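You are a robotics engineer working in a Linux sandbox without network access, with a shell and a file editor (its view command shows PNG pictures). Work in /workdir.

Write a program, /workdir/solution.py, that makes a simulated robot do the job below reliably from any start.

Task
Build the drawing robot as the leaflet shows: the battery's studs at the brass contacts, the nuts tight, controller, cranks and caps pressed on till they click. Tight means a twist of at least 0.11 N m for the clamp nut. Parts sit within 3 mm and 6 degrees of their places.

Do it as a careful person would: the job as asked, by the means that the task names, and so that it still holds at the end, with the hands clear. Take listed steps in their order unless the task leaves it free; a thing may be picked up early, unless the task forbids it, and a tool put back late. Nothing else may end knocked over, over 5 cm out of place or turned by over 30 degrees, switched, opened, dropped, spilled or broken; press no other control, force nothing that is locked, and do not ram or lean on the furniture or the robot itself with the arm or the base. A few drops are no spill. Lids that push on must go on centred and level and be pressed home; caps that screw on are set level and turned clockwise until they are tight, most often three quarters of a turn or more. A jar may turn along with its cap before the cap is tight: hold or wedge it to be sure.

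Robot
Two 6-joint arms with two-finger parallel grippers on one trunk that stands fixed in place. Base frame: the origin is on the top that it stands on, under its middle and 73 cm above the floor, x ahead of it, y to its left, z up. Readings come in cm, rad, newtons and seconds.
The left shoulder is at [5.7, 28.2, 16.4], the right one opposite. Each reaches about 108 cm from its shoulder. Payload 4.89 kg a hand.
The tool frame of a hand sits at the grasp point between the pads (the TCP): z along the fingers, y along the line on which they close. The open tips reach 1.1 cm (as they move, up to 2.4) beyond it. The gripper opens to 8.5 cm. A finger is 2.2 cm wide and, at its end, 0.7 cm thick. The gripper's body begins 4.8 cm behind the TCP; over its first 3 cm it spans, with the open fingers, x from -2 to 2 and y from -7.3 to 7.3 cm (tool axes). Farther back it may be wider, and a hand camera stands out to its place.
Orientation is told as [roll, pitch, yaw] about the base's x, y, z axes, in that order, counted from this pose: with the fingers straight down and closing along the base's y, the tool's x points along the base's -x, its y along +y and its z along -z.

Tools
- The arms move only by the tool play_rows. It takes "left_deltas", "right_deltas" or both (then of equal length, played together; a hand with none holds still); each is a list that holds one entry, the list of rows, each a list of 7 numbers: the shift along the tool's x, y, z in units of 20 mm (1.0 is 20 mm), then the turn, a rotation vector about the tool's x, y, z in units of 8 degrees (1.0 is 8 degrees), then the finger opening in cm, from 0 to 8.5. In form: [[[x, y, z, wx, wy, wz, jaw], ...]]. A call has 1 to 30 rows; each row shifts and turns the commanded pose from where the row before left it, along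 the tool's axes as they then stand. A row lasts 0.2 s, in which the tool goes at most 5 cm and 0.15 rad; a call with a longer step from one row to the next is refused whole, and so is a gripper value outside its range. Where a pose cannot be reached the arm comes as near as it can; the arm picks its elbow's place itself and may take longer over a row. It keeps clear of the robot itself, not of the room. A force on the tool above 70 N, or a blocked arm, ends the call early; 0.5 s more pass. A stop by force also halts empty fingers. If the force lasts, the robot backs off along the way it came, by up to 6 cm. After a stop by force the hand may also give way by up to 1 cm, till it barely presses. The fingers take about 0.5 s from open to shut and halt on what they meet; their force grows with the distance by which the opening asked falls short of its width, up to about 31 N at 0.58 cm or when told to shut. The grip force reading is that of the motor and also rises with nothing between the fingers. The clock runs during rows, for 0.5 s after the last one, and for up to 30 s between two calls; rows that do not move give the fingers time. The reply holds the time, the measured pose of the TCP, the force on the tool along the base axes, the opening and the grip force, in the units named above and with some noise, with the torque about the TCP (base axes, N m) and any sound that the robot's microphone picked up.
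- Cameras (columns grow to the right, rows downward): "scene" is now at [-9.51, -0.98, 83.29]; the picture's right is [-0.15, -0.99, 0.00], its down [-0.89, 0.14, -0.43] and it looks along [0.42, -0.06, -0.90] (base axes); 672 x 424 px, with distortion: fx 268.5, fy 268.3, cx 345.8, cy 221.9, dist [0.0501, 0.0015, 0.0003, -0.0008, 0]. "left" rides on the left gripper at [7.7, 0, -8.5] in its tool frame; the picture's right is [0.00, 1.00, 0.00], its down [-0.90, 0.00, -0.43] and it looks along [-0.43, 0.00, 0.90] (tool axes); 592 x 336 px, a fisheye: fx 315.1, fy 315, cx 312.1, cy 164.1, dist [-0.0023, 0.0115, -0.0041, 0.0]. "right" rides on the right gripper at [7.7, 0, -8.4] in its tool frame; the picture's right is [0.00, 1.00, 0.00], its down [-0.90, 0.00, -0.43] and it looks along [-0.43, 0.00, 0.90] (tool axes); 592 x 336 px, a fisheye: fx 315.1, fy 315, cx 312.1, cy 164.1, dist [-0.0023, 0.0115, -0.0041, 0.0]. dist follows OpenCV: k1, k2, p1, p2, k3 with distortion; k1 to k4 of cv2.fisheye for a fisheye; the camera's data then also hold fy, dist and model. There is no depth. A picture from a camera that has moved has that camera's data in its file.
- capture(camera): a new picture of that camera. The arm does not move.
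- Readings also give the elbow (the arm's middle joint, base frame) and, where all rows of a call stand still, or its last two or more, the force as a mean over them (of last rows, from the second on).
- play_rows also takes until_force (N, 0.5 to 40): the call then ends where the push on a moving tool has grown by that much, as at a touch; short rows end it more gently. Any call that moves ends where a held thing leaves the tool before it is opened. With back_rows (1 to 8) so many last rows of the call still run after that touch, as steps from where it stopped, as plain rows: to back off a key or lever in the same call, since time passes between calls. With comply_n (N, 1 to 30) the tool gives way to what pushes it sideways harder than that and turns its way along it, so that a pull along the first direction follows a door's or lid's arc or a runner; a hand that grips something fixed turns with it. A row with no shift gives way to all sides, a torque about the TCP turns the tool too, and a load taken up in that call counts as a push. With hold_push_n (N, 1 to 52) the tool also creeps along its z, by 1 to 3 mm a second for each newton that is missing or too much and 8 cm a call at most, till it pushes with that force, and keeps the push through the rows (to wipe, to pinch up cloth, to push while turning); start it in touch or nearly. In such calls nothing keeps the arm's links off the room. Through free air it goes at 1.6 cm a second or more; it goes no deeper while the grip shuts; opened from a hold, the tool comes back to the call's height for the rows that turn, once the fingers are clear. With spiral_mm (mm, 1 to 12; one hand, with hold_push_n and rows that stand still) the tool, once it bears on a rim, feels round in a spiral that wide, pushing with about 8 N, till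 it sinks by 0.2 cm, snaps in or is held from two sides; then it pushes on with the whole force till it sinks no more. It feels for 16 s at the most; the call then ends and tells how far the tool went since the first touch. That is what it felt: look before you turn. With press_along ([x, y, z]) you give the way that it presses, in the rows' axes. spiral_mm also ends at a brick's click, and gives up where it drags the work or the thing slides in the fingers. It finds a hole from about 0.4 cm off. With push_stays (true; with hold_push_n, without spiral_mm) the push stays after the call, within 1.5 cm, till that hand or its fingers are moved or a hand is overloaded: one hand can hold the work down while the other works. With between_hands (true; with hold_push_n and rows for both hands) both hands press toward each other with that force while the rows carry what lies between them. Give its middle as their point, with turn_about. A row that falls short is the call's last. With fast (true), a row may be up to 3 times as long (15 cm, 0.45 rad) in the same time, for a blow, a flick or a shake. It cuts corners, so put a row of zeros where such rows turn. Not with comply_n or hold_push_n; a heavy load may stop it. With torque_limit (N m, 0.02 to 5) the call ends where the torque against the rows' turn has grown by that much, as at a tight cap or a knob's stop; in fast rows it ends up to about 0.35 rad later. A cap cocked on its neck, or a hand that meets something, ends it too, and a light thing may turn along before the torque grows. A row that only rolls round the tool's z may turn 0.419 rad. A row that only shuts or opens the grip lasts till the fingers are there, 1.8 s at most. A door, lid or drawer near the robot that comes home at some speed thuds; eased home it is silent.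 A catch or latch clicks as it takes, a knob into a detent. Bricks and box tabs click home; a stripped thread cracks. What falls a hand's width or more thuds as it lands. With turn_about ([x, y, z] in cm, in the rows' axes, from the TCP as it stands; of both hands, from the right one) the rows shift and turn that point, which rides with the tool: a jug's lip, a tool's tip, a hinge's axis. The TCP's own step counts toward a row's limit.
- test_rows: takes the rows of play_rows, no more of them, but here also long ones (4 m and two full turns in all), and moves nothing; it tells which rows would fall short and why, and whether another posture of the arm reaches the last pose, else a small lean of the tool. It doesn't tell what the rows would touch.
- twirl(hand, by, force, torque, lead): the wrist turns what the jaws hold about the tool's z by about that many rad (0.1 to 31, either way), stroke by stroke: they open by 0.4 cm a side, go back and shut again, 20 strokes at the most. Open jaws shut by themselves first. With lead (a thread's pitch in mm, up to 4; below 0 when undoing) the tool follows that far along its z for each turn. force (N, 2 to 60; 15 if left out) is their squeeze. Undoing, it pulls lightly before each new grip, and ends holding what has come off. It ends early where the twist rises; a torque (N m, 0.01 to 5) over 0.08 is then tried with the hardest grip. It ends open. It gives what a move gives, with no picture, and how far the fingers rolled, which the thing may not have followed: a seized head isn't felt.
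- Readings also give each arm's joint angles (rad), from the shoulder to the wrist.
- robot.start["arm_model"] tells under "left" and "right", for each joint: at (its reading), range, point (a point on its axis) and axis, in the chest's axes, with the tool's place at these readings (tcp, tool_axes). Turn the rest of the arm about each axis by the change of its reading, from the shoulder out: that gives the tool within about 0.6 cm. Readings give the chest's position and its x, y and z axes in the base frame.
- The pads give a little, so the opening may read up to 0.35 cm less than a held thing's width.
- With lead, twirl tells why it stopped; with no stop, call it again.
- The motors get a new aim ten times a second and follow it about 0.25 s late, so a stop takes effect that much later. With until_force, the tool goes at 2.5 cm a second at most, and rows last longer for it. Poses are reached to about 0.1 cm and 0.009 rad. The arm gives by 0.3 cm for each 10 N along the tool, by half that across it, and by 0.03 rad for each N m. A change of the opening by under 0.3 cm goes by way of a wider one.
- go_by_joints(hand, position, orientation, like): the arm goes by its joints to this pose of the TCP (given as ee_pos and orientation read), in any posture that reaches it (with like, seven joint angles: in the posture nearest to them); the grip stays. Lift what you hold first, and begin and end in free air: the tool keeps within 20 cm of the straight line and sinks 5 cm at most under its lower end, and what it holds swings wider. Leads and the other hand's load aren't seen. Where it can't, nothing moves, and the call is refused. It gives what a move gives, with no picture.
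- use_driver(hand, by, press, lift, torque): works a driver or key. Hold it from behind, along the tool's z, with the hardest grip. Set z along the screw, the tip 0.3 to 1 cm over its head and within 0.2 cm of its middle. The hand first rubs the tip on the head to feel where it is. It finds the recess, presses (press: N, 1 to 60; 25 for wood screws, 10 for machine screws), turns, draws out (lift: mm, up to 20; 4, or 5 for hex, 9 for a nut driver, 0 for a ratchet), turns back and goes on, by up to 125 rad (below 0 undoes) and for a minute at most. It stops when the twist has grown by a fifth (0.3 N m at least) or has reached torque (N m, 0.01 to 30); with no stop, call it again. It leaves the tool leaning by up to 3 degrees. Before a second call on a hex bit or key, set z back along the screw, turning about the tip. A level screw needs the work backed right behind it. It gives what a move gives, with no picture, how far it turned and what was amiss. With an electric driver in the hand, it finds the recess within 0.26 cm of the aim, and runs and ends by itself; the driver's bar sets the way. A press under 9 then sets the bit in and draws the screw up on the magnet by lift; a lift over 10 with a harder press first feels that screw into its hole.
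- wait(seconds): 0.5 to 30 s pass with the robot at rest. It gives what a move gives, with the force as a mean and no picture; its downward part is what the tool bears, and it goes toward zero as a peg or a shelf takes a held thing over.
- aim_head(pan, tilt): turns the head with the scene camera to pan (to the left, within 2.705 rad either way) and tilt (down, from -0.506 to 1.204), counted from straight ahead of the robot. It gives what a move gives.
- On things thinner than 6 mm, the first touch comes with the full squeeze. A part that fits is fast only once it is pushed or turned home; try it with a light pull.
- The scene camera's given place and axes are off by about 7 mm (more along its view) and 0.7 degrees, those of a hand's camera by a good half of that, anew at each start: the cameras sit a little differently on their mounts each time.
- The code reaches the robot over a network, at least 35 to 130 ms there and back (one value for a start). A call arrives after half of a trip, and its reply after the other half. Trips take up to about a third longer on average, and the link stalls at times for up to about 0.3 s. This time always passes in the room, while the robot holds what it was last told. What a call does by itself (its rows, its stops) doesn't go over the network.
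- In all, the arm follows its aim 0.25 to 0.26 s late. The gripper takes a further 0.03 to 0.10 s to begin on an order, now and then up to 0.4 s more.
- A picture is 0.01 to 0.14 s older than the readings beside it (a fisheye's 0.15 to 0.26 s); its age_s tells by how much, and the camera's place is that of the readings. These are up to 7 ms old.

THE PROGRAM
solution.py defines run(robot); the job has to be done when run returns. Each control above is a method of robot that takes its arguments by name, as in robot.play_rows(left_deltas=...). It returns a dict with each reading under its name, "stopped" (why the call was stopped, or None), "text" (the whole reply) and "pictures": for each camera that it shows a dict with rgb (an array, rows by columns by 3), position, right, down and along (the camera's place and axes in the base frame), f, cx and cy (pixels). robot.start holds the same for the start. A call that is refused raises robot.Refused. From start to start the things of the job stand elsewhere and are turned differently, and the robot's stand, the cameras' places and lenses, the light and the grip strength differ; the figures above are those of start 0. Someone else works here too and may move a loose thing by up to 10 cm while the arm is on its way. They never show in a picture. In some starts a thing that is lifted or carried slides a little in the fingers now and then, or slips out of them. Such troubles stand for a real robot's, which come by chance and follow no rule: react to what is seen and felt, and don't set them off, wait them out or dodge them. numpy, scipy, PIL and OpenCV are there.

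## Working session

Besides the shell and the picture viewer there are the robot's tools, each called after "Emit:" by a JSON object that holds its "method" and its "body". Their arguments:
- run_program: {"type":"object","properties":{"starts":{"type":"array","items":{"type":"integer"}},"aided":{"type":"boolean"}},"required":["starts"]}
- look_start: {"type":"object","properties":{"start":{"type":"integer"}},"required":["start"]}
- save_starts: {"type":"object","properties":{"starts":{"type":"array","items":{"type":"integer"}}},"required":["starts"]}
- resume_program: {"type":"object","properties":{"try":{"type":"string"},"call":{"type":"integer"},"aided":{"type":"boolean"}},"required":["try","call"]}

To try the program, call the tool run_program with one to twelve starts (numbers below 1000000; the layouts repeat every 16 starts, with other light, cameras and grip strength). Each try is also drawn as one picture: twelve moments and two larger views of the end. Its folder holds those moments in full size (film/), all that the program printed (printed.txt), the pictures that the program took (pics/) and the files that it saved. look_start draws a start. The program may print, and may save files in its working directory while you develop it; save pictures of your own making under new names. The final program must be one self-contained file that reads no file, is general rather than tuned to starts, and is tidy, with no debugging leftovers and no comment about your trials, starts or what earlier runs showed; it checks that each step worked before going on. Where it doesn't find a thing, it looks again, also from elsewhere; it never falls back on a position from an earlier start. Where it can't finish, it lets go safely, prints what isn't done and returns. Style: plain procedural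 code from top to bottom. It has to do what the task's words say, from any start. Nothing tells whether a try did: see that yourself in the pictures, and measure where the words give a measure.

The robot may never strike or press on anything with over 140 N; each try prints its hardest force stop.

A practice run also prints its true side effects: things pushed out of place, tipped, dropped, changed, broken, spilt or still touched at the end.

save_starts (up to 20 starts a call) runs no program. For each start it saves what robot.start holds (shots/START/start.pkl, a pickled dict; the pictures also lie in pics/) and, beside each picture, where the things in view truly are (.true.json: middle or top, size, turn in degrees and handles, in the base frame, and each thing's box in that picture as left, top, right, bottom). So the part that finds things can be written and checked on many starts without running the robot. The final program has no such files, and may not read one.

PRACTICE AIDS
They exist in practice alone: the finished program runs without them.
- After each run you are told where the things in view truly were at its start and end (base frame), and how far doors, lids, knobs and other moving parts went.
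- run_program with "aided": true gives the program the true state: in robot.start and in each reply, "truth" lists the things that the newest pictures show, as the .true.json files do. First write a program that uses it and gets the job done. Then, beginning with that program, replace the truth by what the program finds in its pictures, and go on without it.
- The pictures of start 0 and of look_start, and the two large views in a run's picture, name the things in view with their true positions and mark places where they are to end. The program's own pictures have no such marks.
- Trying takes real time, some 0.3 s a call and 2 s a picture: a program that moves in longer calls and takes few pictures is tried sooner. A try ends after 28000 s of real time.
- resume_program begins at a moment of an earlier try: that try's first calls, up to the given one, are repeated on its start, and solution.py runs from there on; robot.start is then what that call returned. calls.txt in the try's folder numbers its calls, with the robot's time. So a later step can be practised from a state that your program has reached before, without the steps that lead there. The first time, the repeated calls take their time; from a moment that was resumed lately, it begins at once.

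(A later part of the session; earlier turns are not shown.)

```bash
cd /workdir; python3 -c "
import json,pickle,os
import numpy as np
for s in sorted(int(x) for x in os.listdir('shots')):
    T={}
    d=pickle.load(open(f'shots/{s}/start.pkl','rb'))
    for c in ['scene','left','right']:
        for t in json.load(open(f'shots/{s}/pics/000_{c}.true.json'))['things']:
            T[(t['name'],tuple(t['centre']))]=t
    p=d['pictures']
    print(s,s%16,[ (k[1],T[k]['yaw']) for k in sorted(T) if 'blue servo' in k[0]], len(T), [ (p[c]['rgb'].shape[:2],p[c]['f'],p[c]['model']) for c in p], d['left_ee_pos'],d['right_ee_pos'])
print(set(k[0] for k in T))
"

```

```text
0 0 [((14.8, -7.1, 3.3), 45.0)] 16 [((424, 672), 268.5, 'radial'), ((336, 592), 315.1, 'fisheye'), ((336, 592), 315.1, 'fisheye')] [38.37, 28.2, 26.26] [57.89, -18.5, 26.28]
1 1 [((42.4, -20.5, 3.3), 135.0)] 16 [((424, 672), 338.0, 'radial'), ((336, 592), 315.1, 'fisheye'), ((336, 592), 315.1, 'fisheye')] [54.55, 13.13, 32.29] [38.38, -28.19, 27.19]
2 2 [((14.8, -7.1, 3.3), 45.0)] 16 [((424, 672), 280.7, 'radial'), ((336, 592), 315.1, 'fisheye'), ((336, 592), 315.1, 'fisheye')] [38.37, 28.2, 27.19] [65.29, -28.18, 27.18]
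3 3 [((21.9, 0.0, 3.3), 45.0)] 16 [((424, 672), 268.7, 'radial'), ((336, 592), 315.1, 'fisheye'), ((336, 592), 315.1, 'fisheye')] [38.36, 28.19, 27.21] [55.41, -8.86, 28.27]
4 4 [((14.8, -7.1, 3.3), 45.0)] 16 [((424, 672), 296.2, 'radial'), ((336, 592), 315.1, 'fisheye'), ((336, 592), 315.1, 'fisheye')] [38.37, 28.2, 27.2] [66.58, -23.96, 25.38]
5 5 [((14.8, -7.1, 3.3), 45.0)] 16 [((424, 672), 263.2, 'radial'), ((336, 592), 315.1, 'fisheye'), ((336, 592), 315.1, 'fisheye')] [38.37, 28.21, 27.2] [65.32, -28.19, 27.2]
6 6 [((14.8, -7.1, 3.3), 45.0)] 16 [((424, 672), 336.0, 'radial'), ((336, 592), 315.1, 'fisheye'), ((336, 592), 315.1, 'fisheye')] [38.36, 28.19, 27.19] [53.31, -17.47, 28.35]
7 7 [((21.9, 0.0, 3.3), 45.0)] 16 [((424, 672), 286.1, 'radial'), ((336, 592), 315.1, 'fisheye'), ((336, 592), 315.1, 'fisheye')] [31.71, 22.44, 26.29] [65.33, -28.21, 26.33]
8 8 [((14.8, -7.1, 3.3), 45.0)] 16 [((424, 672), 259.8, 'radial'), ((336, 592), 315.1, 'fisheye'), ((336, 592), 315.1, 'fisheye')] [38.36, 28.2, 27.22] [65.34, -28.2, 27.2]
9 9 [((21.9, 0.0, 3.3), 45.0)] 16 [((424, 672), 326.9, 'radial'), ((336, 592), 315.1, 'fisheye'), ((336, 592), 315.1, 'fisheye')] [38.36, 28.21, 27.19] [65.35, -28.19, 27.18]
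10 10 [((14.8, -7.1, 3.3), 45.0)] 16 [((424, 672), 327.3, 'radial'), ((336, 592), 315.1, 'fisheye'), ((336, 592), 315.1, 'fisheye')] [38.36, 28.22, 27.19] [62.5, -21.72, 32.11]
11 11 [((21.9, 0.0, 3.3), 45.0)] 16 [((424, 672), 262.9, 'radial'), ((336, 592), 315.1, 'fisheye'), ((336, 592), 315.1, 'fisheye')] [32.02, 22.03, 22.58] [65.35, -28.16, 27.18]
12 12 [((14.8, -7.1, 3.3), 45.0)] 16 [((424, 672), 298.0, 'radial'), ((336, 592), 315.1, 'fisheye'), ((336, 592), 315.1, 'fisheye')] [38.38, 28.21, 26.1] [67.71, -29.14, 26.14]
13 13 [((21.9, 0.0, 3.3), 45.0)] 16 [((424, 672), 360.2, 'radial'), ((336, 592), 315.1, 'fisheye'), ((336, 592), 315.1, 'fisheye')] [37.37, 20.18, 27.19] [65.34, -28.2, 27.19]
14 14 [((14.8, -7.1, 3.3), 45.0)] 16 [((424, 672), 274.0, 'radial'), ((336, 592), 315.1, 'fisheye'), ((336, 592), 315.1, 'fisheye')] [37.37, 20.19, 27.19] [65.33, -28.2, 27.18]
15 15 [((14.8, -7.1, 3.3), 45.0)] 16 [((424, 672), 261.5, 'radial'), ((336, 592), 315.1, 'fisheye'), ((336, 592), 315.1, 'fisheye')] [38.36, 28.19, 27.22] [65.32, -28.2, 27.22]
16 0 [((14.8, -7.1, 3.3), 45.0)] 16 [((424, 672), 274.3, 'radial'), ((336, 592), 315.1, 'fisheye'), ((336, 592), 315.1, 'fisheye')] [38.36, 28.2, 27.22] [60.78, -24.8, 27.68]
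17 1 [((42.4, -20.5, 3.3), 135.0)] 16 [((424, 672), 353.0, 'radial'), ((336, 592), 315.1, 'fisheye'), ((336, 592), 315.1, 'fisheye')] [58.61, 24.32, 24.85] [38.37, -28.19, 27.19]
18 2 [((14.8, -7.1, 3.3), 45.0)] 16 [((424, 672), 318.5, 'radial'), ((336, 592), 315.1, 'fisheye'), ((336, 592), 315.1, 'fisheye')] [38.36, 28.2, 27.2] [65.29, -28.18, 27.2]
19 3 [((21.9, 0.0, 3.3), 45.0)] 16 [((424, 672), 335.5, 'radial'), ((336, 592), 315.1, 'fisheye'), ((336, 592), 315.1, 'fisheye')] [31.94, 22.09, 29.43] [57.71, -17.51, 24.58]
33 1 [((42.4, -20.5, 3.3), 135.0)] 16 [((424, 672), 319.6, 'radial'), ((336, 592), 315.1, 'fisheye'), ((336, 592), 315.1, 'fisheye')] [54.12, 14.85, 30.27] [38.36, -28.19, 27.2]
49 1 [((42.4, -20.5, 3.3), 135.0)] 16 [((424, 672), 307.3, 'radial'), ((336, 592), 315.1, 'fisheye'), ((336, 592), 315.1, 'fisheye')] [54.83, 11.82, 30.57] [38.37, -28.19, 27.2]
100 4 [((14.8, -7.1, 3.3), 45.0)] 16 [((424, 672), 357.4, 'radial'), ((336, 592), 315.1, 'fisheye'), ((336, 592), 315.1, 'fisheye')] [38.37, 28.2, 27.21] [55.89, -28.36, 33.59]
101 5 [((14.8, -7.1, 3.3), 45.0)] 16 [((424, 672), 301.6, 'radial'), ((336, 592), 315.1, 'fisheye'), ((336, 592), 315.1, 'fisheye')] [38.36, 28.19, 27.2] [65.31, -28.18, 27.19]
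257 1 [((42.4, -20.5, 3.3), 135.0)] 16 [((424, 672), 285.2, 'radial'), ((336, 592), 315.1, 'fisheye'), ((336, 592), 315.1, 'fisheye')] [54.37, 13.81, 33.88] [38.38, -28.2, 27.18]
1001 9 [((21.9, 0.0, 3.3), 45.0)] 16 [((424, 672), 347.5, 'radial'), ((336, 592), 315.1, 'fisheye'), ((336, 592), 315.1, 'fisheye')] [38.37, 28.21, 27.2] [65.33, -28.19, 27.18]
5003 11 [((21.9, 0.0, 3.3), 45.0)] 16 [((424, 672), 349.9, 'radial'), ((336, 592), 315.1, 'fisheye'), ((336, 592), 315.1, 'fisheye')] [32.43, 21.38, 28.51] [65.32, -28.22, 27.21]
77777 1 [((42.4, -20.5, 3.3), 135.0)] 16 [((424, 672), 285.5, 'radial'), ((336, 592), 315.1, 'fisheye'), ((336, 592), 315.1, 'fisheye')] [57.27, 20.85, 31.93] [38.38, -28.21, 27.2]
{'orange link', 'elbow spacer', 'blue link', 'blue crank', 'drawing tile', 'orange crank', 'plotter pen', 'blue elbow cap', 'block battery', 'servo bar', 'orange servo', 'pen carriage', 'plotter controller', 'clamp nut', 'blue servo'}
```

```bash
mkdir -p /workdir/dev && cd /workdir/dev && cat > cam.py <<'EOF'
import numpy as np, cv2, json, pickle
def loadpic(path):
    p=json.load(open(path.replace('.png','.json')))
    p['rgb']=cv2.imread(path)[:,:,::-1].copy()
    for k in ('position','right','down','along','dist'): p[k]=np.array(p[k],float)
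    return p
def camR(p):
    R=np.array([p['right'],p['down'],p['along']],float).T
    u,s,vt=np.linalg.svd(R); return u@vt
def project(p,X):
    X=np.asarray(X,float); c=(X-p['position'])@camR(p)
    d=p['dist']
    if p['model']=='fisheye':
        r=np.hypot(c[...,0],c[...,1]); th=np.arctan2(r,c[...,2]); t2=th*th
        td=th*(1+t2*(d[0]+t2*(d[1]+t2*(d[2]+t2*d[3])))); s=td/np.maximum(r,1e-9)
        x=c[...,0]*s;y=c[...,1]*s
    else:
        x0=c[...,0]/c[...,2];y0=c[...,1]/c[...,2];r2=x0*x0+y0*y0
        k=1+r2*(d[0]+r2*(d[1]+r2*d[4]))
        x=x0*k+2*d[2]*x0*y0+d[3]*(r2+2*x0*x0); y=y0*k+d[2]*(r2+2*y0*y0)+2*d[3]*x0*y0
    return np.stack([p['cx']+p['f']*x,p['cy']+p['fy']*y],-1)
def rays(p,uv):
    uv=np.asarray(uv,float).reshape(-1,1,2)
    K=np.array([[p['f'],0,p['cx']],[0,p['fy'],p['cy']],[0,0,1]])
    n=(cv2.fisheye.undistortPoints(uv,K,np.array(p['dist'],float)) if p['model']=='fisheye' else cv2.undistortPoints(uv,K,np.array(p['dist'],float))).reshape(-1,2)
    d=np.c_[n,np.ones(len(n))]@camR(p).T
    return d/np.linalg.norm(d,axis=1)[:,None]
def onplane(p,uv,z):
    d=rays(p,uv); t=(z-p['position'][2])/d[:,2]
    return p['position']+d*t[:,None]
def tri(os_,ds):
    A=np.zeros((3,3));b=np.zeros(3)
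    for o,d in zip(os_,ds):
        M=np.eye(3)-np.outer(d,d);A+=M;b+=M@o
    return np.linalg.solve(A,b)
EOF
python3 -c "
import cv2,numpy as np
out=[]
for s in (13,17,7,6):
    im=cv2.imread(f'/workdir/shots/{s}/pics/000_scene.png')
    x0=40 if s!=17 else 300
    out.append(cv2.resize(im[120:400,x0:x0+340],None,fx=2.5,fy=2.5,interpolation=cv2.INTER_CUBIC))
cv2.imwrite('/tmp/a.png',np.vstack([np.hstack(out[:2]),np.hstack(out[2:])]))
"
```

```text
(no output)
```

View /tmp/a.png

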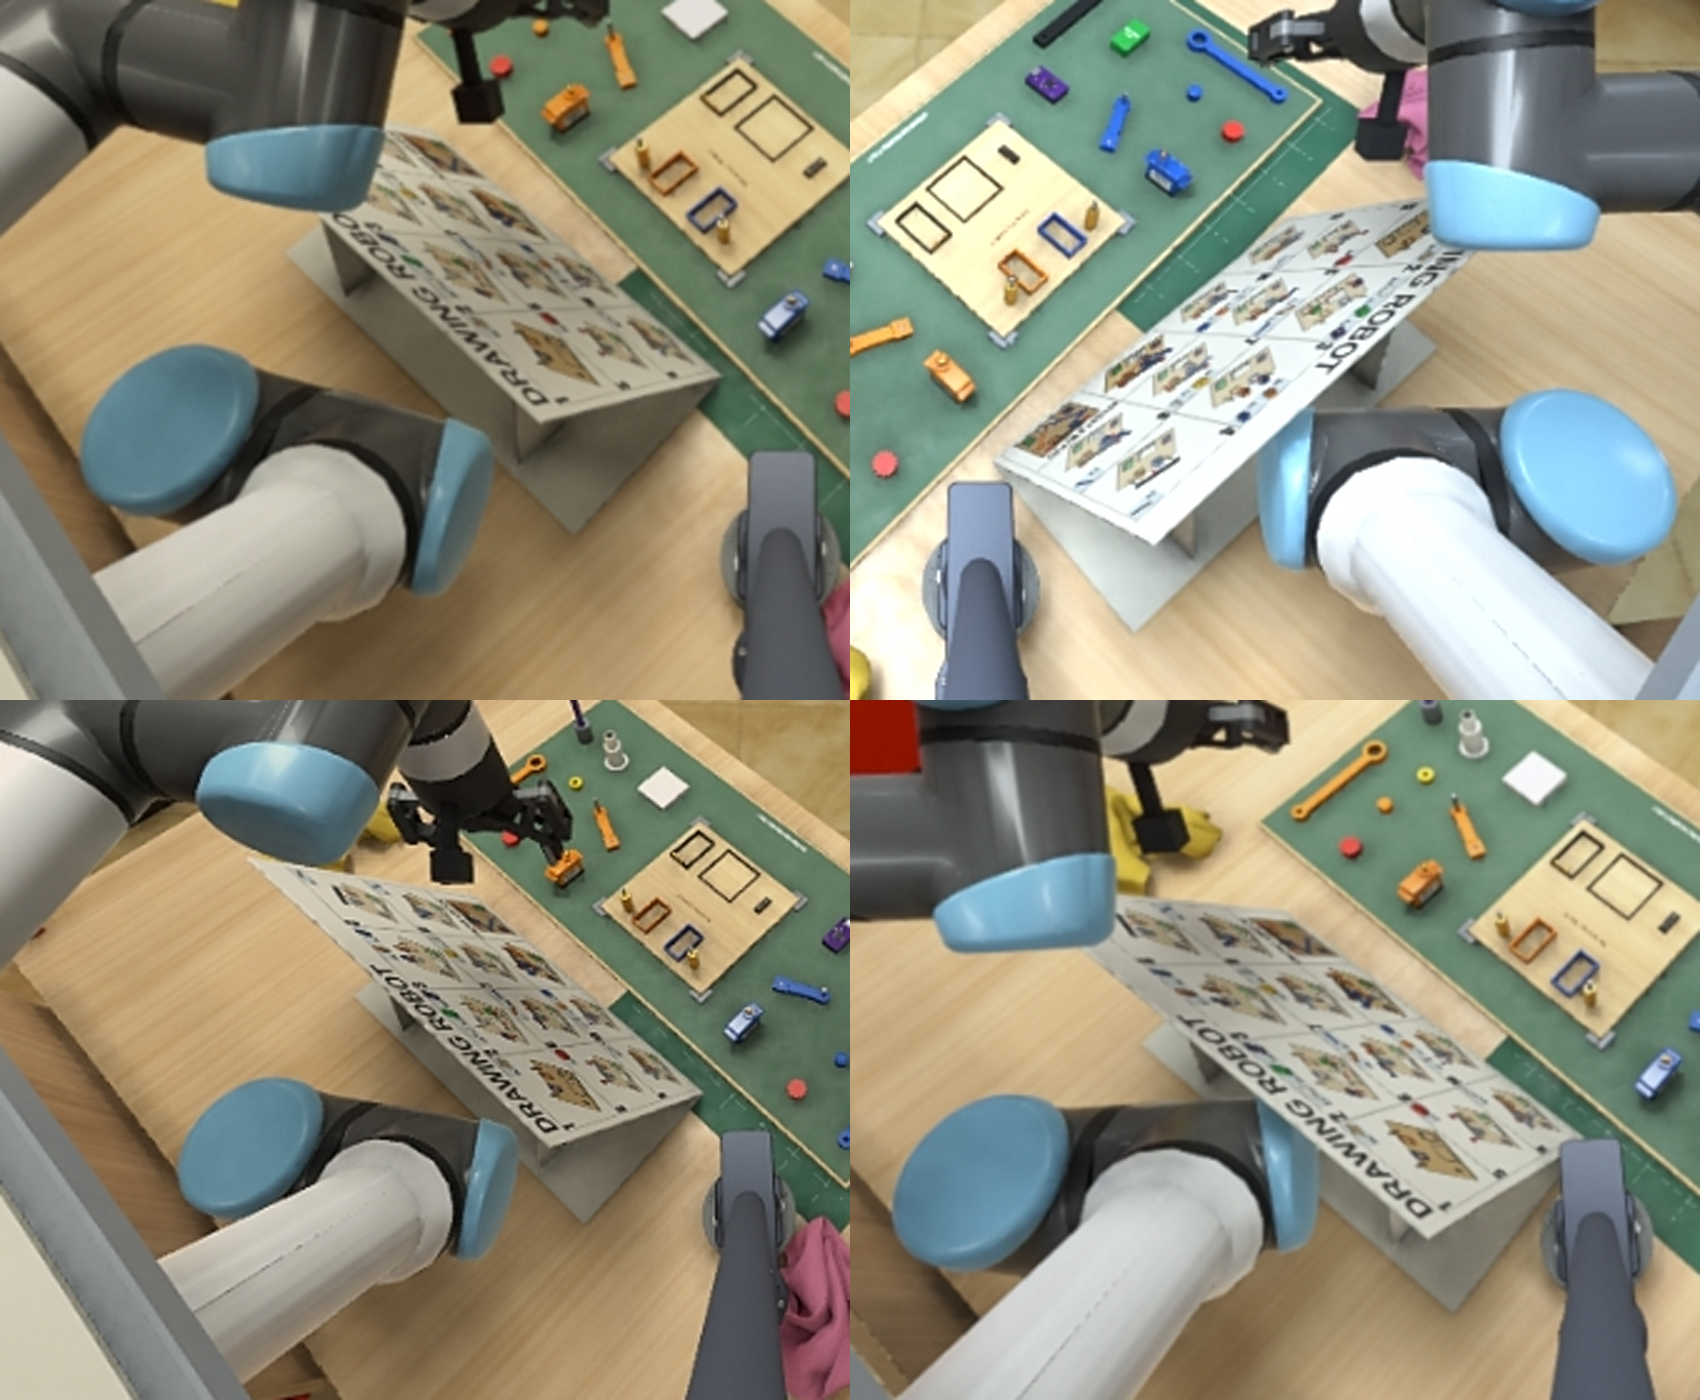

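```bash
cd /workdir/dev && cat > t1.py <<'EOF'
from cam import *
def Rz(a): c,s=np.cos(a),np.sin(a); return np.array([[c,-s,0],[s,c,0],[0,0,1]])
L={'A':((26.5,4.6,0),45),'B':((33.57,11.67,0),45),'C':((30.75,-8.85,0),135)}
def ray(s,l,uv):
    p=loadpic(f'/workdir/shots/{s}/pics/000_scene.png'); d=rays(p,uv)[0]; R=Rz(np.radians(L[l][1]))
    return R.T@(p['position']-L[l][0]),R.T@d
for n,obs in {'TL':[(13,'B',(261.2,286.8)),(7,'B',(261.2,298.8)),(6,'A',(270.8,334.8))],'TR':[(7,'B',(139.2,183.2)),(17,'C',(422,338))],'BR':[(6,'A',(218.8,203.2)),(17,'C',(357.2,306))]}.items():
    r=[ray(*o) for o in obs]; print(n,tri([a for a,b in r],[b for a,b in r]))
o,d=ray(13,'B',(327.2,271.2)); 
for z in (0,2,4): print(o+d*(z-o[2])/d[2])
d=pickle.load(open('/workdir/shots/0/start.pkl','rb'))
import json
T=json.load(open('/workdir/shots/0/pics/000_scene.true.json'))['things']
for t in T: print(t['name'],np.round(Rz(np.radians(45)).T@(np.array(t['centre'])-L['A'][0]),2),t['size'],t['yaw']-45)
from scipy.spatial.transform import Rotation as Ro
for s in (0,1,2):
  d=pickle.load(open(f'/workdir/shots/{s}/start.pkl','rb'))
  for h in ('left','right'):
    m=d['arm_model'][h]; P=np.array(m['point']);A=np.array(m['axis']);q=np.array(m['at']);t=np.array(m['tcp']);R=np.array(m['tool_axes']).T
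    for i in range(7):
        if i==2: continue
        r=Ro.from_rotvec(-q[i]*A[i]/np.linalg.norm(A[i])).as_matrix(); o=P[i].copy()
        P[i+1:]=(P[i+1:]-o)@r.T+o;A[i+1:]=A[i+1:]@r.T;t=r@(t-o)+o;R=r@R
    print(h,np.round(P,2).tolist(),np.round(A,3).tolist(),np.round(t,2),np.round(R,3).tolist())
EOF
python3 t1.py
```

```text
TL [-16.1618097   23.50385418  22.76370813]
TR [20.19767626 25.26428319 28.1916849 ]
BR [20.43144041 11.34998386 10.91713216]
[-16.0940747    6.70708927   0.        ]
[-16.63358078   7.07959833   2.        ]
[-17.17308685   7.45210739   4.        ]
blue servo [-16.55  -0.     3.3 ] [2.0, 5.3, 4.8] 0.0
blue link [-34.51  -3.96   1.4 ] [13.8, 2.7, 1.0] -90.0
orange servo [16.55 -0.    3.3 ] [2.0, 5.3, 4.8] 0.0
orange link [34.51 -3.96  1.4 ] [13.8, 2.7, 1.0] -90.0
servo bar [-28.   -23.05   1.4 ] [14.2, 1.8, 1.0] 0.0
elbow spacer [ 27.51 -10.96   1.4 ] [1.8, 1.8, 1.0] 0.0
drawing tile [ 17.47 -19.02   1.5 ] [5.4, 5.4, 1.2] 0.0
pen carriage [ 26.52 -18.03   3.9 ] [3.4, 3.4, 5.9] 0.0
plotter pen [ 33.52 -17.96   5.6 ] [1.0, 1.0, 9.4] 0.0
block battery [-28.99 -15.56   1.8 ] [2.6, 4.9, 1.7] 90.0
plotter controller [-17.04 -18.03   1.7 ] [2.6, 4.6, 1.7] 0.0
clamp nut [-26.52   1.48   1.6 ] [2.3, 2.3, 1.4] 0.0
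clamp nut [26.52  1.48  1.6 ] [2.3, 2.3, 1.4] 0.0
blue crank [-18.31  -8.56   2.3 ] [7.1, 4.4, 2.9] 0.0
orange crank [18.31 -8.56  2.8 ] [7.1, 4.4, 3.9] 0.0
blue elbow cap [-27.93  -5.02   1.6 ] [1.6, 1.6, 1.3] 0.0
left [[6.0, 42.0, 0.0], [6.0, 28.2, 0.0], [6.0, 28.2, 0.0], [6.0, 41.3, 42.51], [6.0, 41.3, 81.7], [6.0, 28.6, 81.7], [16.0, 18.6, 81.71]] [[0.0, 0.0, -1.0], [0.0, 1.0, 0.0], [0.0, 0.0, 0.0], [0.0, 1.0, 0.0], [-0.0, -1.0, -0.0], [1.0, -0.0, 0.0], [0.0, 1.0, 0.0]] [16.    4.39 81.71] [[-1.0, 0.0, -0.0], [0.0, -0.0, -1.0], [-0.0, -1.0, -0.0]]
right [[6.0, -42.0, 0.0], [6.0, -28.2, 0.0], [6.0, -28.2, 0.0], [6.0, -41.3, 42.51], [6.0, -41.3, 81.7], [6.0, -28.6, 81.7], [16.0, -18.6, 81.71]] [[0.0, 0.0, 1.0], [-0.0, 1.0, 0.0], [0.0, 0.0, 0.0], [-0.0, 1.0, -0.0], [0.0, -1.0, 0.0], [-1.0, -0.0, -0.0], [-0.0, 1.0, 0.0]] [16.   -4.4  81.71] [[-1.0, -0.0, -0.0], [-0.0, -0.0, 1.0], [-0.0, 1.0, 0.0]]
left [[6.0, 42.0, 0.0], [6.0, 28.2, 0.0], [6.0, 28.2, 0.0], [6.0, 41.3, 42.51], [6.01, 41.3, 81.71], [6.01, 28.6, 81.71], [16.01, 18.6, 81.71]] [[0.0, 0.0, -1.0], [0.0, 1.0, 0.0], [0.0, 0.0, 0.0], [0.0, 1.0, 0.0], [-0.0, -1.0, 0.0], [1.0, -0.0, -0.0], [0.0, 1.0, 0.0]] [16.01  4.4  81.7 ] [[-1.0, 0.0, -0.0], [0.0, 0.0, -1.0], [-0.0, -1.0, -0.0]]
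right [[6.0, -42.0, 0.0], [6.0, -28.2, 0.0], [6.0, -28.2, 0.0], [6.01, -41.3, 42.51], [6.02, -41.3, 81.71], [6.02, -28.6, 81.7], [16.02, -18.6, 81.71]] [[0.0, 0.0, 1.0], [0.0, 1.0, 0.0], [0.0, 0.0, 0.0], [0.0, 1.0, 0.0], [-0.0, -1.0, -0.0], [-1.0, -0.0, -0.0], [-0.0, 1.0, 0.0]] [16.02 -4.4  81.71] [[-1.0, -0.0, -0.0], [-0.0, -0.0, 1.0], [-0.0, 1.0, 0.0]]
left [[6.0, 42.0, 0.0], [6.0, 28.2, 0.0], [6.0, 28.2, 0.0], [6.01, 41.3, 42.51], [6.01, 41.3, 81.71], [6.01, 28.6, 81.7], [16.01, 18.6, 81.71]] [[0.0, 0.0, -1.0], [0.0, 1.0, 0.0], [0.0, 0.0, 0.0], [0.0, 1.0, -0.0], [-0.0, -1.0, 0.0], [1.0, -0.0, 0.0], [-0.0, 1.0, 0.0]] [16.    4.39 81.71] [[-1.0, 0.0, 0.0], [-0.0, -0.0, -1.0], [-0.0, -1.0, -0.0]]
right [[6.0, -42.0, 0.0], [6.0, -28.2, 0.0], [6.0, -28.2, 0.0], [6.0, -41.3, 42.5], [5.99, -41.3, 81.7], [5.99, -28.6, 81.7], [15.99, -18.6, 81.7]] [[0.0, 0.0, 1.0], [0.0, 1.0, 0.0], [0.0, 0.0, 0.0], [0.0, 1.0, 0.0], [-0.0, -1.0, -0.0], [-1.0, 0.0, -0.0], [0.0, 1.0, 0.0]] [15.99 -4.39 81.7 ] [[-1.0, -0.0, 0.0], [0.0, -0.0, 1.0], [-0.0, 1.0, 0.0]]
```

```bash
cd /workdir/dev && cat > kin.py <<'EOF'
import numpy as np
from scipy.spatial.transform import Rotation as Rot
def rx(a): c,s=np.cos(a),np.sin(a); return np.array([[1,0,0],[0,c,-s],[0,s,c]])
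def ry(a): c,s=np.cos(a),np.sin(a); return np.array([[c,0,s],[0,1,0],[-s,0,c]])
def rz(a): c,s=np.cos(a),np.sin(a); return np.array([[c,-s,0],[s,c,0],[0,0,1]])
DOWN=np.diag([-1.,1,-1]); MIR=np.diag([1.,-1,1]); R0=np.array([[-1.,0,0],[0,0,1],[0,1,0]])
BASE=np.array([6,-42,16.4])
LO=np.array([-2.967,-1.658,0,0.035,-1.152,-2.967,-3.054]); HI=np.array([2.967,1.955,0,2.862,4.765,2.967,3.054])
def wrap(a): return (a+np.pi)%(2*np.pi)-np.pi
def fk(hand,q):
    A=rz(q[0]); U=A@ry(q[1]); F=U@ry(q[3]); W=F@ry(-q[4]); V=W@rx(-q[5]); R=V@ry(q[6])@R0
    y=A[:,1]
    sh=BASE+13.8*y; e1=sh+42.5*U[:,2]; e2=e1-13.1*y; w0=e2+39.2*F[:,2]; w1=w0+12.7*y; w2=w1+10*W[:,0]; tcp=w2+24.2*R[:,2]
    P=np.array([BASE,sh,e1,e2,w0,w1,w2,tcp])
    if hand=='left': return P@MIR, MIR@R@MIR
    return P,R
def ik(hand,p,R,wrist,shoulder=1):
    p=np.array(p,float)
    if hand=='left': p=MIR@p; R=MIR@R@MIR
    c=p-24.2*R[:,2]-BASE; r=np.hypot(c[0],c[1])
    if r<13.45: return None
    a=np.arcsin(13.4/r)
    q0=wrap(np.arctan2(c[1],c[0])-(a if shoulder>0 else np.pi-a))
    A=rz(q0); c=A.T@c; M=A.T@R@R0.T
    q5=wrist*np.arccos(np.clip(M[1,1],-1,1)); s=-np.sin(q5)
    phi=np.arctan2(M[0,1]/s,M[2,1]/s)
    N=(ry(phi)@rx(-q5)).T@M; q6=np.arctan2(N[0,2],N[0,0])
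    w=c-10*ry(phi)[:,0]; d2=w[0]**2+w[2]**2
    ce=(d2-42.5**2-39.2**2)/(2*42.5*39.2)
    if abs(ce)>1: return None
    q3=np.arccos(ce); q1=wrap(np.arctan2(w[0],w[2])-np.arctan2(39.2*np.sin(q3),42.5+39.2*ce))
    q4=(q1+q3-phi-LO[4]+0.18)%(2*np.pi)+LO[4]-0.18
    return np.array([q0,q1,0,q3,q4,q5,q6])
def margin(q): 
    m=np.minimum(q-LO,HI-q); m[2]=9; return m.min()
def rpy2R(o): return Rot.from_euler('xyz',o).as_matrix()@DOWN
def R2rpy(R): return Rot.from_matrix(R@DOWN.T).as_euler('xyz')
EOF
cat > t2.py <<'EOF'
from kin import *
import pickle
np.set_printoptions(precision=3,suppress=True,linewidth=160)
for s in (0,1,13):
  d=pickle.load(open(f'/workdir/shots/{s}/start.pkl','rb'))
  for h in ('left','right'):
    q=np.array(d[h+'_joint angles']); P,R=fk(h,q); print(P[-1],d[h+'_ee_pos'],R2rpy(R),d[h+'_orientation'],ik(h,d[h+'_ee_pos'],rpy2R(d[h+'_orientation']),1)-q, P[3],d[h+'_elbow'])
EOF
python3 t2.py
cat > base0.py <<'EOF'
import time
def pose(r,h): return np.array(r[h+'_ee_pos'],float), rpy2R(r[h+'_orientation'])
def rows_between(p0,R0_,p1,R1,jaw,step=4.5,turn=0.14):
    w=Rot.from_matrix(R0_.T@R1).as_rotvec()
    n=int(max(1,np.ceil(np.linalg.norm(p1-p0)/step),np.ceil(np.linalg.norm(w)/turn)))
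    rows=[];R=R0_
    for i in range(n):
        rows.append([float(x) for x in np.r_[R.T@(p1-p0)/n/2,w/n/np.radians(8),jaw]])
        R=R@Rot.from_rotvec(w/n).as_matrix()
    return rows
S={}
def goto(robot,h,p,R,jaw=8.5,**kw):
    p0,R0_=pose(S['r'],h); rows=rows_between(p0,R0_,np.array(p,float),R,jaw)
    while rows:
        t=time.time(); S['r']=r=robot.play_rows(**{h+'_deltas':[rows[:30]]},**kw); rows=rows[30:]
        print('goto',h,np.round(p,2),'->',r[h+'_ee_pos'],r[h+'_orientation'],r[h+'_joint angles'],r['stopped'],r['time_s'],list(r.get('pictures',{})),round(time.time()-t,2))
    return r
CAMP=np.array([7.7,0,-8.5]); CAMR=np.array([[0,1,0],[-0.9033,0,-0.429],[-0.429,0,0.9033]]).T
def cam_pose(pos,along,down):
    a=np.array(along,float);a/=np.linalg.norm(a);d=np.array(down,float);d-=a*(a@d);d/=np.linalg.norm(d)
    R=np.array([np.cross(d,a),d,a]).T@CAMR.T
    u,s,vt=np.linalg.svd(R);R=u@vt
    return np.array(pos)-R@CAMP,R
EOF
cat > e1.py <<'EOF'
def run(robot):
    S['r']=robot.start
    O=np.array([33.57,11.67,0]);K=rz(np.pi/4)
    print(robot.start.get('truth'))
    n=np.array([0,-0.83,0.55]); up=np.array([0,0.55,0.83]); c=np.array([4,16,15.])
    r=goto(robot,'left',[30,50,40],DOWN)
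    print(r['text'])
    for du,dv,dist in [(0,3,30),(-12,8,20),(0,8,20),(12,8,20),(12,2,20),(0,2,20),(-12,2,20),(-12,-4,20),(0,-4,20),(12,-4,20)]:
        pos=c+n*dist+up*dv+[du,0,0]
        p,R=cam_pose(O+K@pos,K@-n,K@up)
        goto(robot,'right',p,R)
        t=time.time();r=robot.capture(camera='right');print(time.time()-t,r['time_s'],list(r))
    print(r['text'])
EOF
cat > t3.py <<'EOF'
from kin import *
exec(open('base0.py').read())
np.set_printoptions(precision=2,suppress=True,linewidth=160)
O=np.array([33.57,11.67,0]);K=rz(np.pi/4)
n=np.array([0,-0.83,0.55]); up=np.array([0,0.55,0.83]); c=np.array([4,16,15.])
for du,dv,dist in [(0,3,30),(-12,8,20),(0,8,20),(12,8,20),(12,2,20),(0,2,20),(-12,2,20),(-12,-4,20),(0,-4,20),(12,-4,20)]:
    pos=c+n*dist+up*dv+[du,0,0]
    p,R=cam_pose(O+K@pos,K@-n,K@up); print(p,R2rpy(R),ik('right',p,R,1),(K.T@(p-O)-c)@n)
EOF
python3 t3.py; cat kin.py base0.py e1.py > ../solution.py
```

```text
[38.371 28.205 26.264] [38.37, 28.2, 26.26] [-0.    -0.499  0.   ] [0.0, -0.501, 0.0] [ 0.    -0.001  0.     0.001  0.003 -0.    -0.   ] [-20.3    41.8    49.791] [-20.12, 41.77, 50.08]
[ 57.885 -18.55   26.257] [57.89, -18.5, 26.28] [-0. -0.  0.] [0.0, 0.0, 0.0] [ 0.001  0.     0.    -0.001 -0.001 -0.     0.001] [ 12.688 -40.022  58.33 ] [12.85, -40.22, 58.29]
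[54.585 13.122 32.262] [54.55, 13.13, 32.29] [ 0. -0. -0.] [0.0, 0.0, 0.0] [-0.    -0.001  0.     0.    -0.001 -0.    -0.   ] [11.305 39.644 58.508] [11.05, 39.78, 58.39]
[ 38.337 -28.206  27.182] [38.38, -28.19, 27.19] [ 0.  -0.5 -0. ] [0.0, -0.501, 0.0] [ 0.001  0.001  0.    -0.     0.002  0.     0.   ] [-20.533 -41.804  49.607] [-20.24, -41.82, 49.62]
[37.345 20.172 27.147] [37.37, 20.18, 27.19] [-0.134 -0.482  0.033] [-0.135, -0.483, 0.033] [-0.002 -0.001  0.    -0.     0.    -0.002 -0.001] [-16.29   46.969  52.249] [-16.24, 46.86, 52.2]
[ 65.342 -28.189  27.189] [65.34, -28.2, 27.19] [-0. -0.  0.] [0.0, 0.0, 0.0] [-0. -0.  0.  0.  0. -0. -0.] [ 16.715 -41.225  57.526] [16.53, -40.88, 57.41]
[33.76 17.14 30.68] [ 0.   -0.54  2.36] [ 0.72  0.28  0.    1.42  1.67  1.03 -1.64] 18.807927428734335
[17.46 16.47 29.33] [ 0.   -0.54  2.36] [ 0.93  0.09  0.    1.72  1.9   1.03 -1.4 ] 8.893927428734333
[25.95 24.95 29.33] [ 0.   -0.54  2.36] [ 0.9   0.36  0.    1.39  1.82  1.03 -1.43] 8.893927428734333
[34.43 33.44 29.33] [ 0.   -0.54  2.36] [ 0.88  0.66  0.    0.93  1.65  1.03 -1.46] 8.893927428734333
[36.76 31.1  24.35] [ 0.   -0.54  2.36] [ 0.84  0.64  0.    1.07  1.75  1.03 -1.51] 8.89392742873433
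[28.28 22.62 24.35] [ 0.   -0.54  2.36] [ 0.85  0.36  0.    1.51  1.91  1.03 -1.49] 8.893927428734333
[19.79 14.13 24.35] [ 0.   -0.54  2.36] [ 0.87  0.1   0.    1.84  1.99  1.03 -1.48] 8.893927428734331
[22.13 11.8  19.37] [ 0.   -0.54  2.36] [ 0.8   0.12  0.    1.94  2.07  1.03 -1.55] 8.893927428734333
[30.61 20.28 19.37] [ 0.   -0.54  2.36] [ 0.8   0.38  0.    1.61  1.99  1.03 -1.56] 8.893927428734333
[39.1  28.77 19.37] [ 0.   -0.54  2.36] [ 0.8   0.65  0.    1.18  1.84  1.03 -1.56] 8.893927428734333
```

Emit:
{"method": "run_program", "body": {"starts": [3], "aided": true}}

```text
start 3: the program crashed; ended at 6 s after 3 calls; force stops 0; side effects: dr leaflet is still touched; picture: runs/004_start3/film.png
truly, at the start (base frame, cm): blue servo middle [21.9, 0.0, 3.3], turned 45.0 degrees; blue link middle [12.0, -15.5, 1.4], turned -45.0 degrees; orange servo middle [45.3, 23.3, 3.3], turned 45.0 degrees; orange link middle [60.8, 33.3, 1.4], turned -45.0 degrees; servo bar middle [30.1, -24.4, 1.4], turned 45.0 degrees; elbow spacer middle [60.8, 23.3, 1.4], turned 45.0 degrees; drawing tile middle [59.4, 10.6, 1.5], turned 45.0 degrees; pen carriage middle [65.1, 17.7, 3.9], turned 45.0 degrees; plotter pen middle [70.0, 22.6, 5.6], turned 45.0 degrees; block battery middle [24.0, -19.8, 1.8], turned 135.0 degrees; plotter controller middle [34.3, -13.1, 1.7], turned 45.0 degrees; clamp nut middle [13.8, -6.0, 1.6], turned 45.0 degrees; clamp nut middle [51.3, 31.5, 1.6], turned 45.0 degrees; blue crank middle [26.6, -7.3, 2.3], turned 45.0 degrees; orange crank middle [52.6, 18.6, 2.8], turned 45.0 degrees; blue elbow cap middle [17.3, -11.7, 1.6], turned 45.0 degrees
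truly, at the end (base frame, cm): blue servo middle [21.9, 0.0, 3.3], turned 45.0 degrees; blue link middle [12.0, -15.5, 1.4], turned -45.0 degrees; orange servo middle [45.3, 23.3, 3.3], turned 45.0 degrees; orange link middle [60.8, 33.3, 1.4], turned -45.0 degrees; servo bar middle [30.1, -24.4, 1.4], turned 45.0 degrees; elbow spacer middle [60.8, 23.3, 1.4], turned 45.0 degrees; drawing tile middle [59.4, 10.6, 1.5], turned 45.0 degrees; pen carriage middle [65.1, 17.7, 3.9], turned 45.0 degrees; plotter pen middle [70.0, 22.6, 5.6], turned 45.0 degrees; block battery middle [24.0, -19.8, 1.8], turned 135.0 degrees; plotter controller middle [34.3, -13.1, 1.7], turned 45.0 degrees; clamp nut middle [13.8, -6.0, 1.6], turned 45.0 degrees; clamp nut middle [51.3, 31.5, 1.6], turned 45.0 degrees; blue crank middle [26.6, -7.3, 2.3], turned 45.0 degrees; orange crank middle [52.6, 18.6, 2.8], turned 45.0 degrees; blue elbow cap middle [17.3, -11.7, 1.6], turned 45.0 degrees
.4], 'yaw': 45.0, 'tilt': 0, 'foot_top_z': [0.9, 2.3]}, {'name': 'clamp nut', 'centre': [51.3, 31.5, 1.6], 'size': [2.3, 2.3, 1.4], 'yaw': 45.0, 'tilt': 0, 'foot_top_z': [0.9, 2.3]}, {'name': 'blue crank', 'centre': [26.6, -7.3, 2.3], 'size': [7.1, 4.4, 2.9], 'yaw': 45.0, 'tilt': 0, 'foot_top_z': [0.9, 3.8]}, {'name': 'orange crank', 'centre': [52.6, 18.6, 2.8], 'size': [7.1, 4.4, 3.9], 'yaw': 45.0, 'tilt': 0, 'foot_top_z': [0.9, 4.8]}, {'name': 'blue elbow cap', 'centre': [17.3, -11.7, 1.6], 'size': [1.6, 1.6, 1.3], 'yaw': 45.0, 'tilt': 0, 'foot_top_z': [0.9, 2.2]}]
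goto left [30 50 40] -> [33.27, 41.11, 34.6] [-0.002, -0.221, -0.003] [-0.62, -0.792, 0.0, 2.101, 1.487, 1.44, -0.611] stopped in row 5 (left hand): the arm was blocked (upper arm on something outside); the commanded pose is now the measured one 1.6 [] 3.47
time_s: 1.6
left_ee_pos: [33.27, 41.11, 34.6]
left_orientation: [-0.002, -0.221, -0.003]
left_contact_force: [0.5, -0.7, -0.3]
left_wrist_torque: [0.0, 0.01, -0.05]
left_opening: 8.48
left_grip_force: 0.0
left_joint angles: [-0.62, -0.792, 0.0, 2.101, 1.487, 1.44, -0.611]
left_elbow: [-18.24, 23.82, 46.31]
right_ee_pos: [55.43, -8.84, 28.27]
right_orientation: [0.0, 0.0, 0.0]
right_contact_force: [0.5, 1.6, 0.1]
right_wrist_torque: [0.0, 0.0, 0.02]
right_opening: 8.52
right_grip_force: 0.1
right_joint angles: [0.363, 0.216, 0.0, 1.492, 1.71, 1.569, 0.363]
right_elbow: [14.48, -38.15, 57.84]
left joints allow a turn about the tool's z of: [2.443, -3.665]
the left forearm leant on something, up to 89 N
chest position: [0.01, -0.01, 16.41]
chest axes: [[1.0, 0.0, 0.0], [0.0, 1.0, -0.0001], [0.0, 0.0001, 1.0]]
head pan, tilt: [0.094, 1.08]
hardest press of base, trunk or arm so far: 51 N
stops so far: 1
stopped in row 5 (left hand): the arm was blocked (upper arm on something outside); the commanded pose is now the measured one
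goto right [33.76 17.14 30.68] -> [33.73, 17.15, 30.72] [-0.005, -0.541, 2.361] [0.726, 0.283, 0.0, 1.428, 1.679, 1.03, -1.642] None 5.8 [] 14.64
Traceback (most recent call last):
  File "solution.py", line 72, in run
    t=time.time();r=robot.capture(camera='right');print(time.time()-t,r['time_s'],list(r))
                                                                      ~^^^^^^^^^^
KeyError: 'time_s'
```

View /workdir/runs/004_start3/film.png

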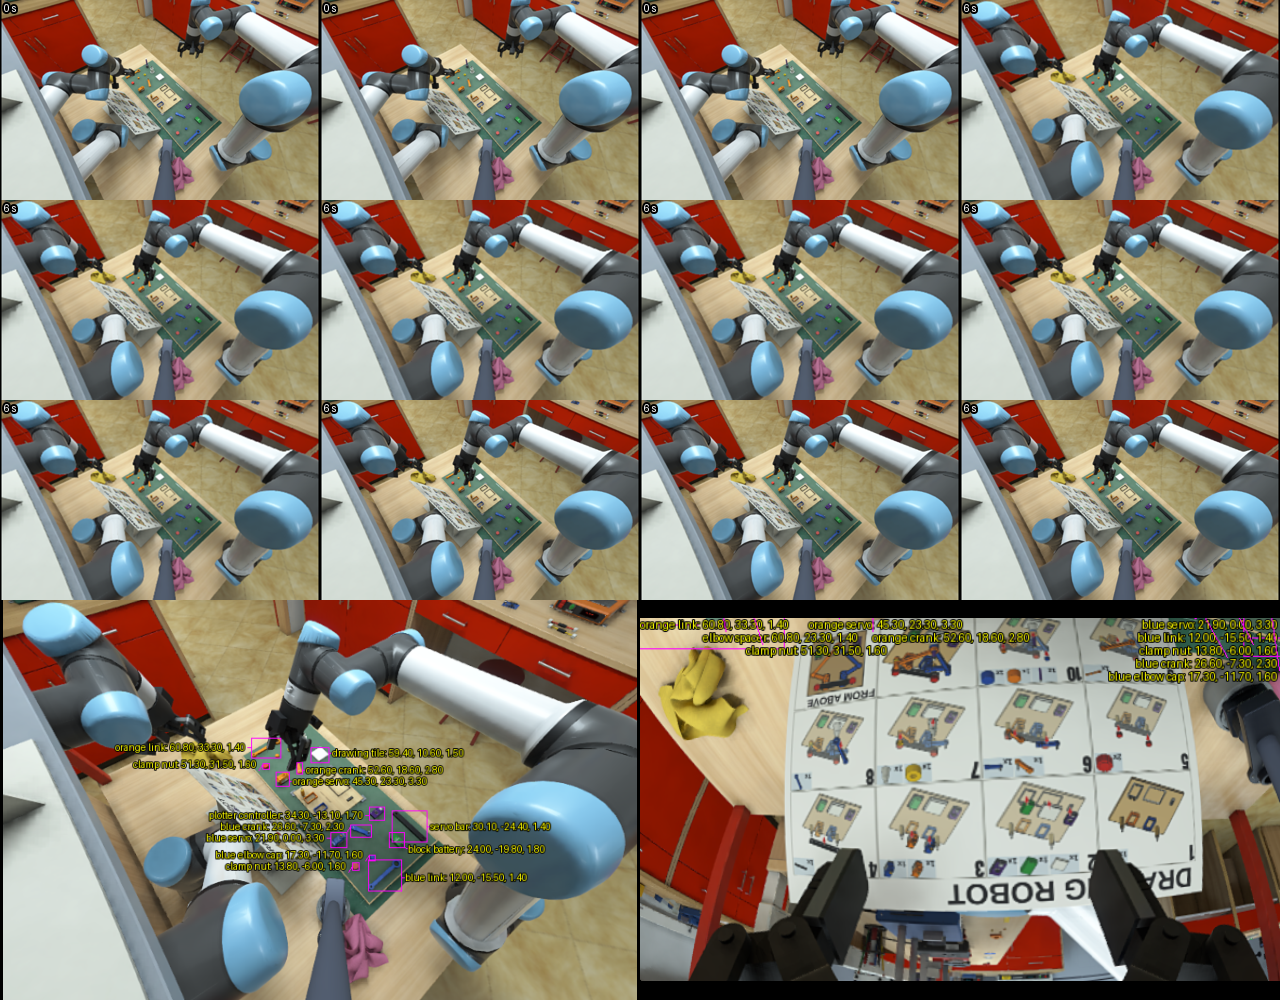

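```bash
cd /workdir; ls -R runs/004_start3; cat runs/004_start3/calls.txt
```

```text
runs/004_start3:
calls.txt
film
film.png
pics
printed.txt
solution.py

runs/004_start3/film:
00_0s.png
01_0s.png
02_0s.png
03_6s.png
04_6s.png
05_6s.png
06_6s.png
07_6s.png
08_6s.png
09_6s.png
10_6s.png
11_6s.png

runs/004_start3/pics:
000_left.json
000_left.png
000_right.json
000_right.png
000_scene.json
000_scene.png
004_right.json
004_right.png
1 1.6 s play_rows
2 5.8 s play_rows
3 5.8 s capture
```

```bash
cd /workdir/dev && cat > e1.py <<'EOF'
def run(robot):
    S['r']=robot.start
    O=np.array([33.57,11.67,0]);K=rz(np.pi/4)
    n=np.array([0,-0.83,0.55]); up=np.array([0,0.55,0.83]); c=np.array([4,16,15.])
    r=goto(robot,'left',[30,28.2,58],rpy2R([0,-1.2,0]))
    for dv in (4.5,-3,-9):
      for du in ((-11,-1,9,18) if dv!=-3 else (18,9,-1,-11)):
        pos=c+n*16+up*dv+[du,0,0]
        p,R=cam_pose(O+K@pos,K@-n,K@up)
        goto(robot,'right',p,R)
        t=time.time();r=robot.capture(camera='right');print(time.time()-t,list(r))
    print(r['text'],{k:v for k,v in r['pictures']['right'].items() if k!='rgb'})
EOF
cat kin.py base0.py e1.py > ../solution.py
```

```text
(no output)
```

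Emit:
{"method": "run_program", "body": {"starts": [3]}}

```text
start 3: the program ran to its end; ended at 19 s after 25 calls; force stops 0; side effects: none; picture: runs/005_start3/film.png
truly, at the start (base frame, cm): blue servo middle [21.9, 0.0, 3.3], turned 45.0 degrees; blue link middle [12.0, -15.5, 1.4], turned -45.0 degrees; orange servo middle [45.3, 23.3, 3.3], turned 45.0 degrees; orange link middle [60.8, 33.3, 1.4], turned -45.0 degrees; servo bar middle [30.1, -24.4, 1.4], turned 45.0 degrees; elbow spacer middle [60.8, 23.3, 1.4], turned 45.0 degrees; drawing tile middle [59.4, 10.6, 1.5], turned 45.0 degrees; pen carriage middle [65.1, 17.7, 3.9], turned 45.0 degrees; plotter pen middle [70.0, 22.6, 5.6], turned 45.0 degrees; block battery middle [24.0, -19.8, 1.8], turned 135.0 degrees; plotter controller middle [34.3, -13.1, 1.7], turned 45.0 degrees; clamp nut middle [13.8, -6.0, 1.6], turned 45.0 degrees; clamp nut middle [51.3, 31.5, 1.6], turned 45.0 degrees; blue crank middle [26.6, -7.3, 2.3], turned 45.0 degrees; orange crank middle [52.6, 18.6, 2.8], turned 45.0 degrees; blue elbow cap middle [17.3, -11.7, 1.6], turned 45.0 degrees
truly, at the end (base frame, cm): blue servo middle [21.9, 0.0, 3.3], turned 45.0 degrees; blue link middle [12.0, -15.5, 1.4], turned -45.0 degrees; orange servo middle [45.3, 23.3, 3.3], turned 45.0 degrees; orange link middle [60.8, 33.3, 1.4], turned -45.0 degrees; servo bar middle [30.1, -24.4, 1.4], turned 45.0 degrees; elbow spacer middle [60.8, 23.3, 1.4], turned 45.0 degrees; drawing tile middle [59.4, 10.6, 1.5], turned 45.0 degrees; pen carriage middle [65.1, 17.7, 3.9], turned 45.0 degrees; plotter pen middle [70.0, 22.6, 5.6], turned 45.0 degrees; block battery middle [24.0, -19.8,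 1.8], turned 135.0 degrees; plotter controller middle [34.3, -13.1, 1.7], turned 45.0 degrees; clamp nut middle [13.8, -6.0, 1.6], turned 45.0 degrees; clamp nut middle [51.3, 31.5, 1.6], turned 45.0 degrees; blue crank middle [26.6, -7.3, 2.3], turned 45.0 degrees; orange crank middle [52.6, 18.6, 2.8], turned 45.0 degrees; blue elbow cap middle [17.3, -11.7, 1.6], turned 45.0 degrees
44, 2.358] [0.925, 0.382, 0.0, 1.485, 1.943, 1.03, -1.414] None 8.1 [] 1.38
2.1065900325775146 ['stopped', 'text', 'taken', 'pictures']
goto right [31.32 32.3  24.23] -> [25.49, 26.5, 24.29] [0.004, -0.546, 2.358] [0.922, 0.415, 0.0, 1.442, 1.934, 1.03, -1.415] None 9.0 [] 0.91
1.7882206439971924 ['stopped', 'text', 'taken', 'pictures']
goto right [37.69 38.67 24.23] -> [25.48, 26.48, 24.3] [0.004, -0.546, 2.358] [0.922, 0.415, 0.0, 1.443, 1.936, 1.03, -1.415] None 9.8 [] 0.9
1.9588603973388672 ['stopped', 'text', 'taken', 'pictures']
goto right [40.6  35.75 18.  ] -> [25.48, 26.48, 24.3] [0.004, -0.546, 2.358] [0.922, 0.415, 0.0, 1.442, 1.936, 1.03, -1.415] None 10.7 [] 0.89
1.8687832355499268 ['stopped', 'text', 'taken', 'pictures']
goto right [34.24 29.38 18.  ] -> [34.18, 29.57, 17.98] [0.004, -0.546, 2.353] [0.852, 0.616, 0.0, 1.286, 1.941, 1.026, -1.491] None 11.9 [] 1.56
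2.6087636947631836 ['stopped', 'text', 'taken', 'pictures']
goto right [27.17 22.31 18.  ] -> [27.18, 22.22, 18.11] [-0.012, -0.541, 2.356] [0.86, 0.391, 0.0, 1.641, 2.091, 1.033, -1.475] None 13.2 [] 1.51
1.811189889907837 ['stopped', 'text', 'taken', 'pictures']
goto right [20.1  15.24 18.  ] -> [20.29, 15.14, 17.94] [0.0, -0.541, 2.356] [0.873, 0.192, 0.0, 1.911, 2.155, 1.031, -1.471] None 14.4 [] 1.76
1.980799674987793 ['stopped', 'text', 'taken', 'pictures']
goto right [22.43 12.91 13.02] -> [22.27, 12.97, 12.99] [0.004, -0.543, 2.358] [0.813, 0.237, 0.0, 1.995, 2.244, 1.028, -1.543] None 15.5 [] 1.35
1.9611449241638184 ['stopped', 'text', 'taken', 'pictures']
goto right [29.5  19.98 13.02] -> [29.57, 19.91, 12.98] [0.009, -0.539, 2.358] [0.806, 0.436, 0.0, 1.707, 2.145, 1.031, -1.553] None 16.7 [] 1.53
1.774374008178711 ['stopped', 'text', 'taken', 'pictures']
goto right [36.57 27.05 13.02] -> [36.57, 27.11, 13.1] [0.0, -0.547, 2.353] [0.803, 0.639, 0.0, 1.377, 2.028, 1.025, -1.546] None 17.9 [] 1.3
2.3360064029693604 ['stopped', 'text', 'taken', 'pictures']
goto right [42.94 33.41 13.02] -> [42.78, 33.4, 13.08] [-0.005, -0.541, 2.358] [0.805, 0.846, 0.0, 1.005, 1.869, 1.03, -1.548] None 19.0 [] 1.27
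1.9360246658325195 ['stopped', 'text', 'taken', 'pictures']
taken {'position': array([50.46, 25.64, 16.43]), 'right': array([-0.7088, -0.7054, -0.0076]), 'down': array([-0.3945,  0.3874,  0.8332]), 'along': array([-0.5848,  0.5935, -0.5529]), 'f': 315.1, 'cx': 312.1, 'cy': 164.1, 'fy': 315.0, 'dist': array([-0.0023,  0.0115, -0.0041,  0.    ]), 'model': 'fisheye', 'age_s': 0.187}
```

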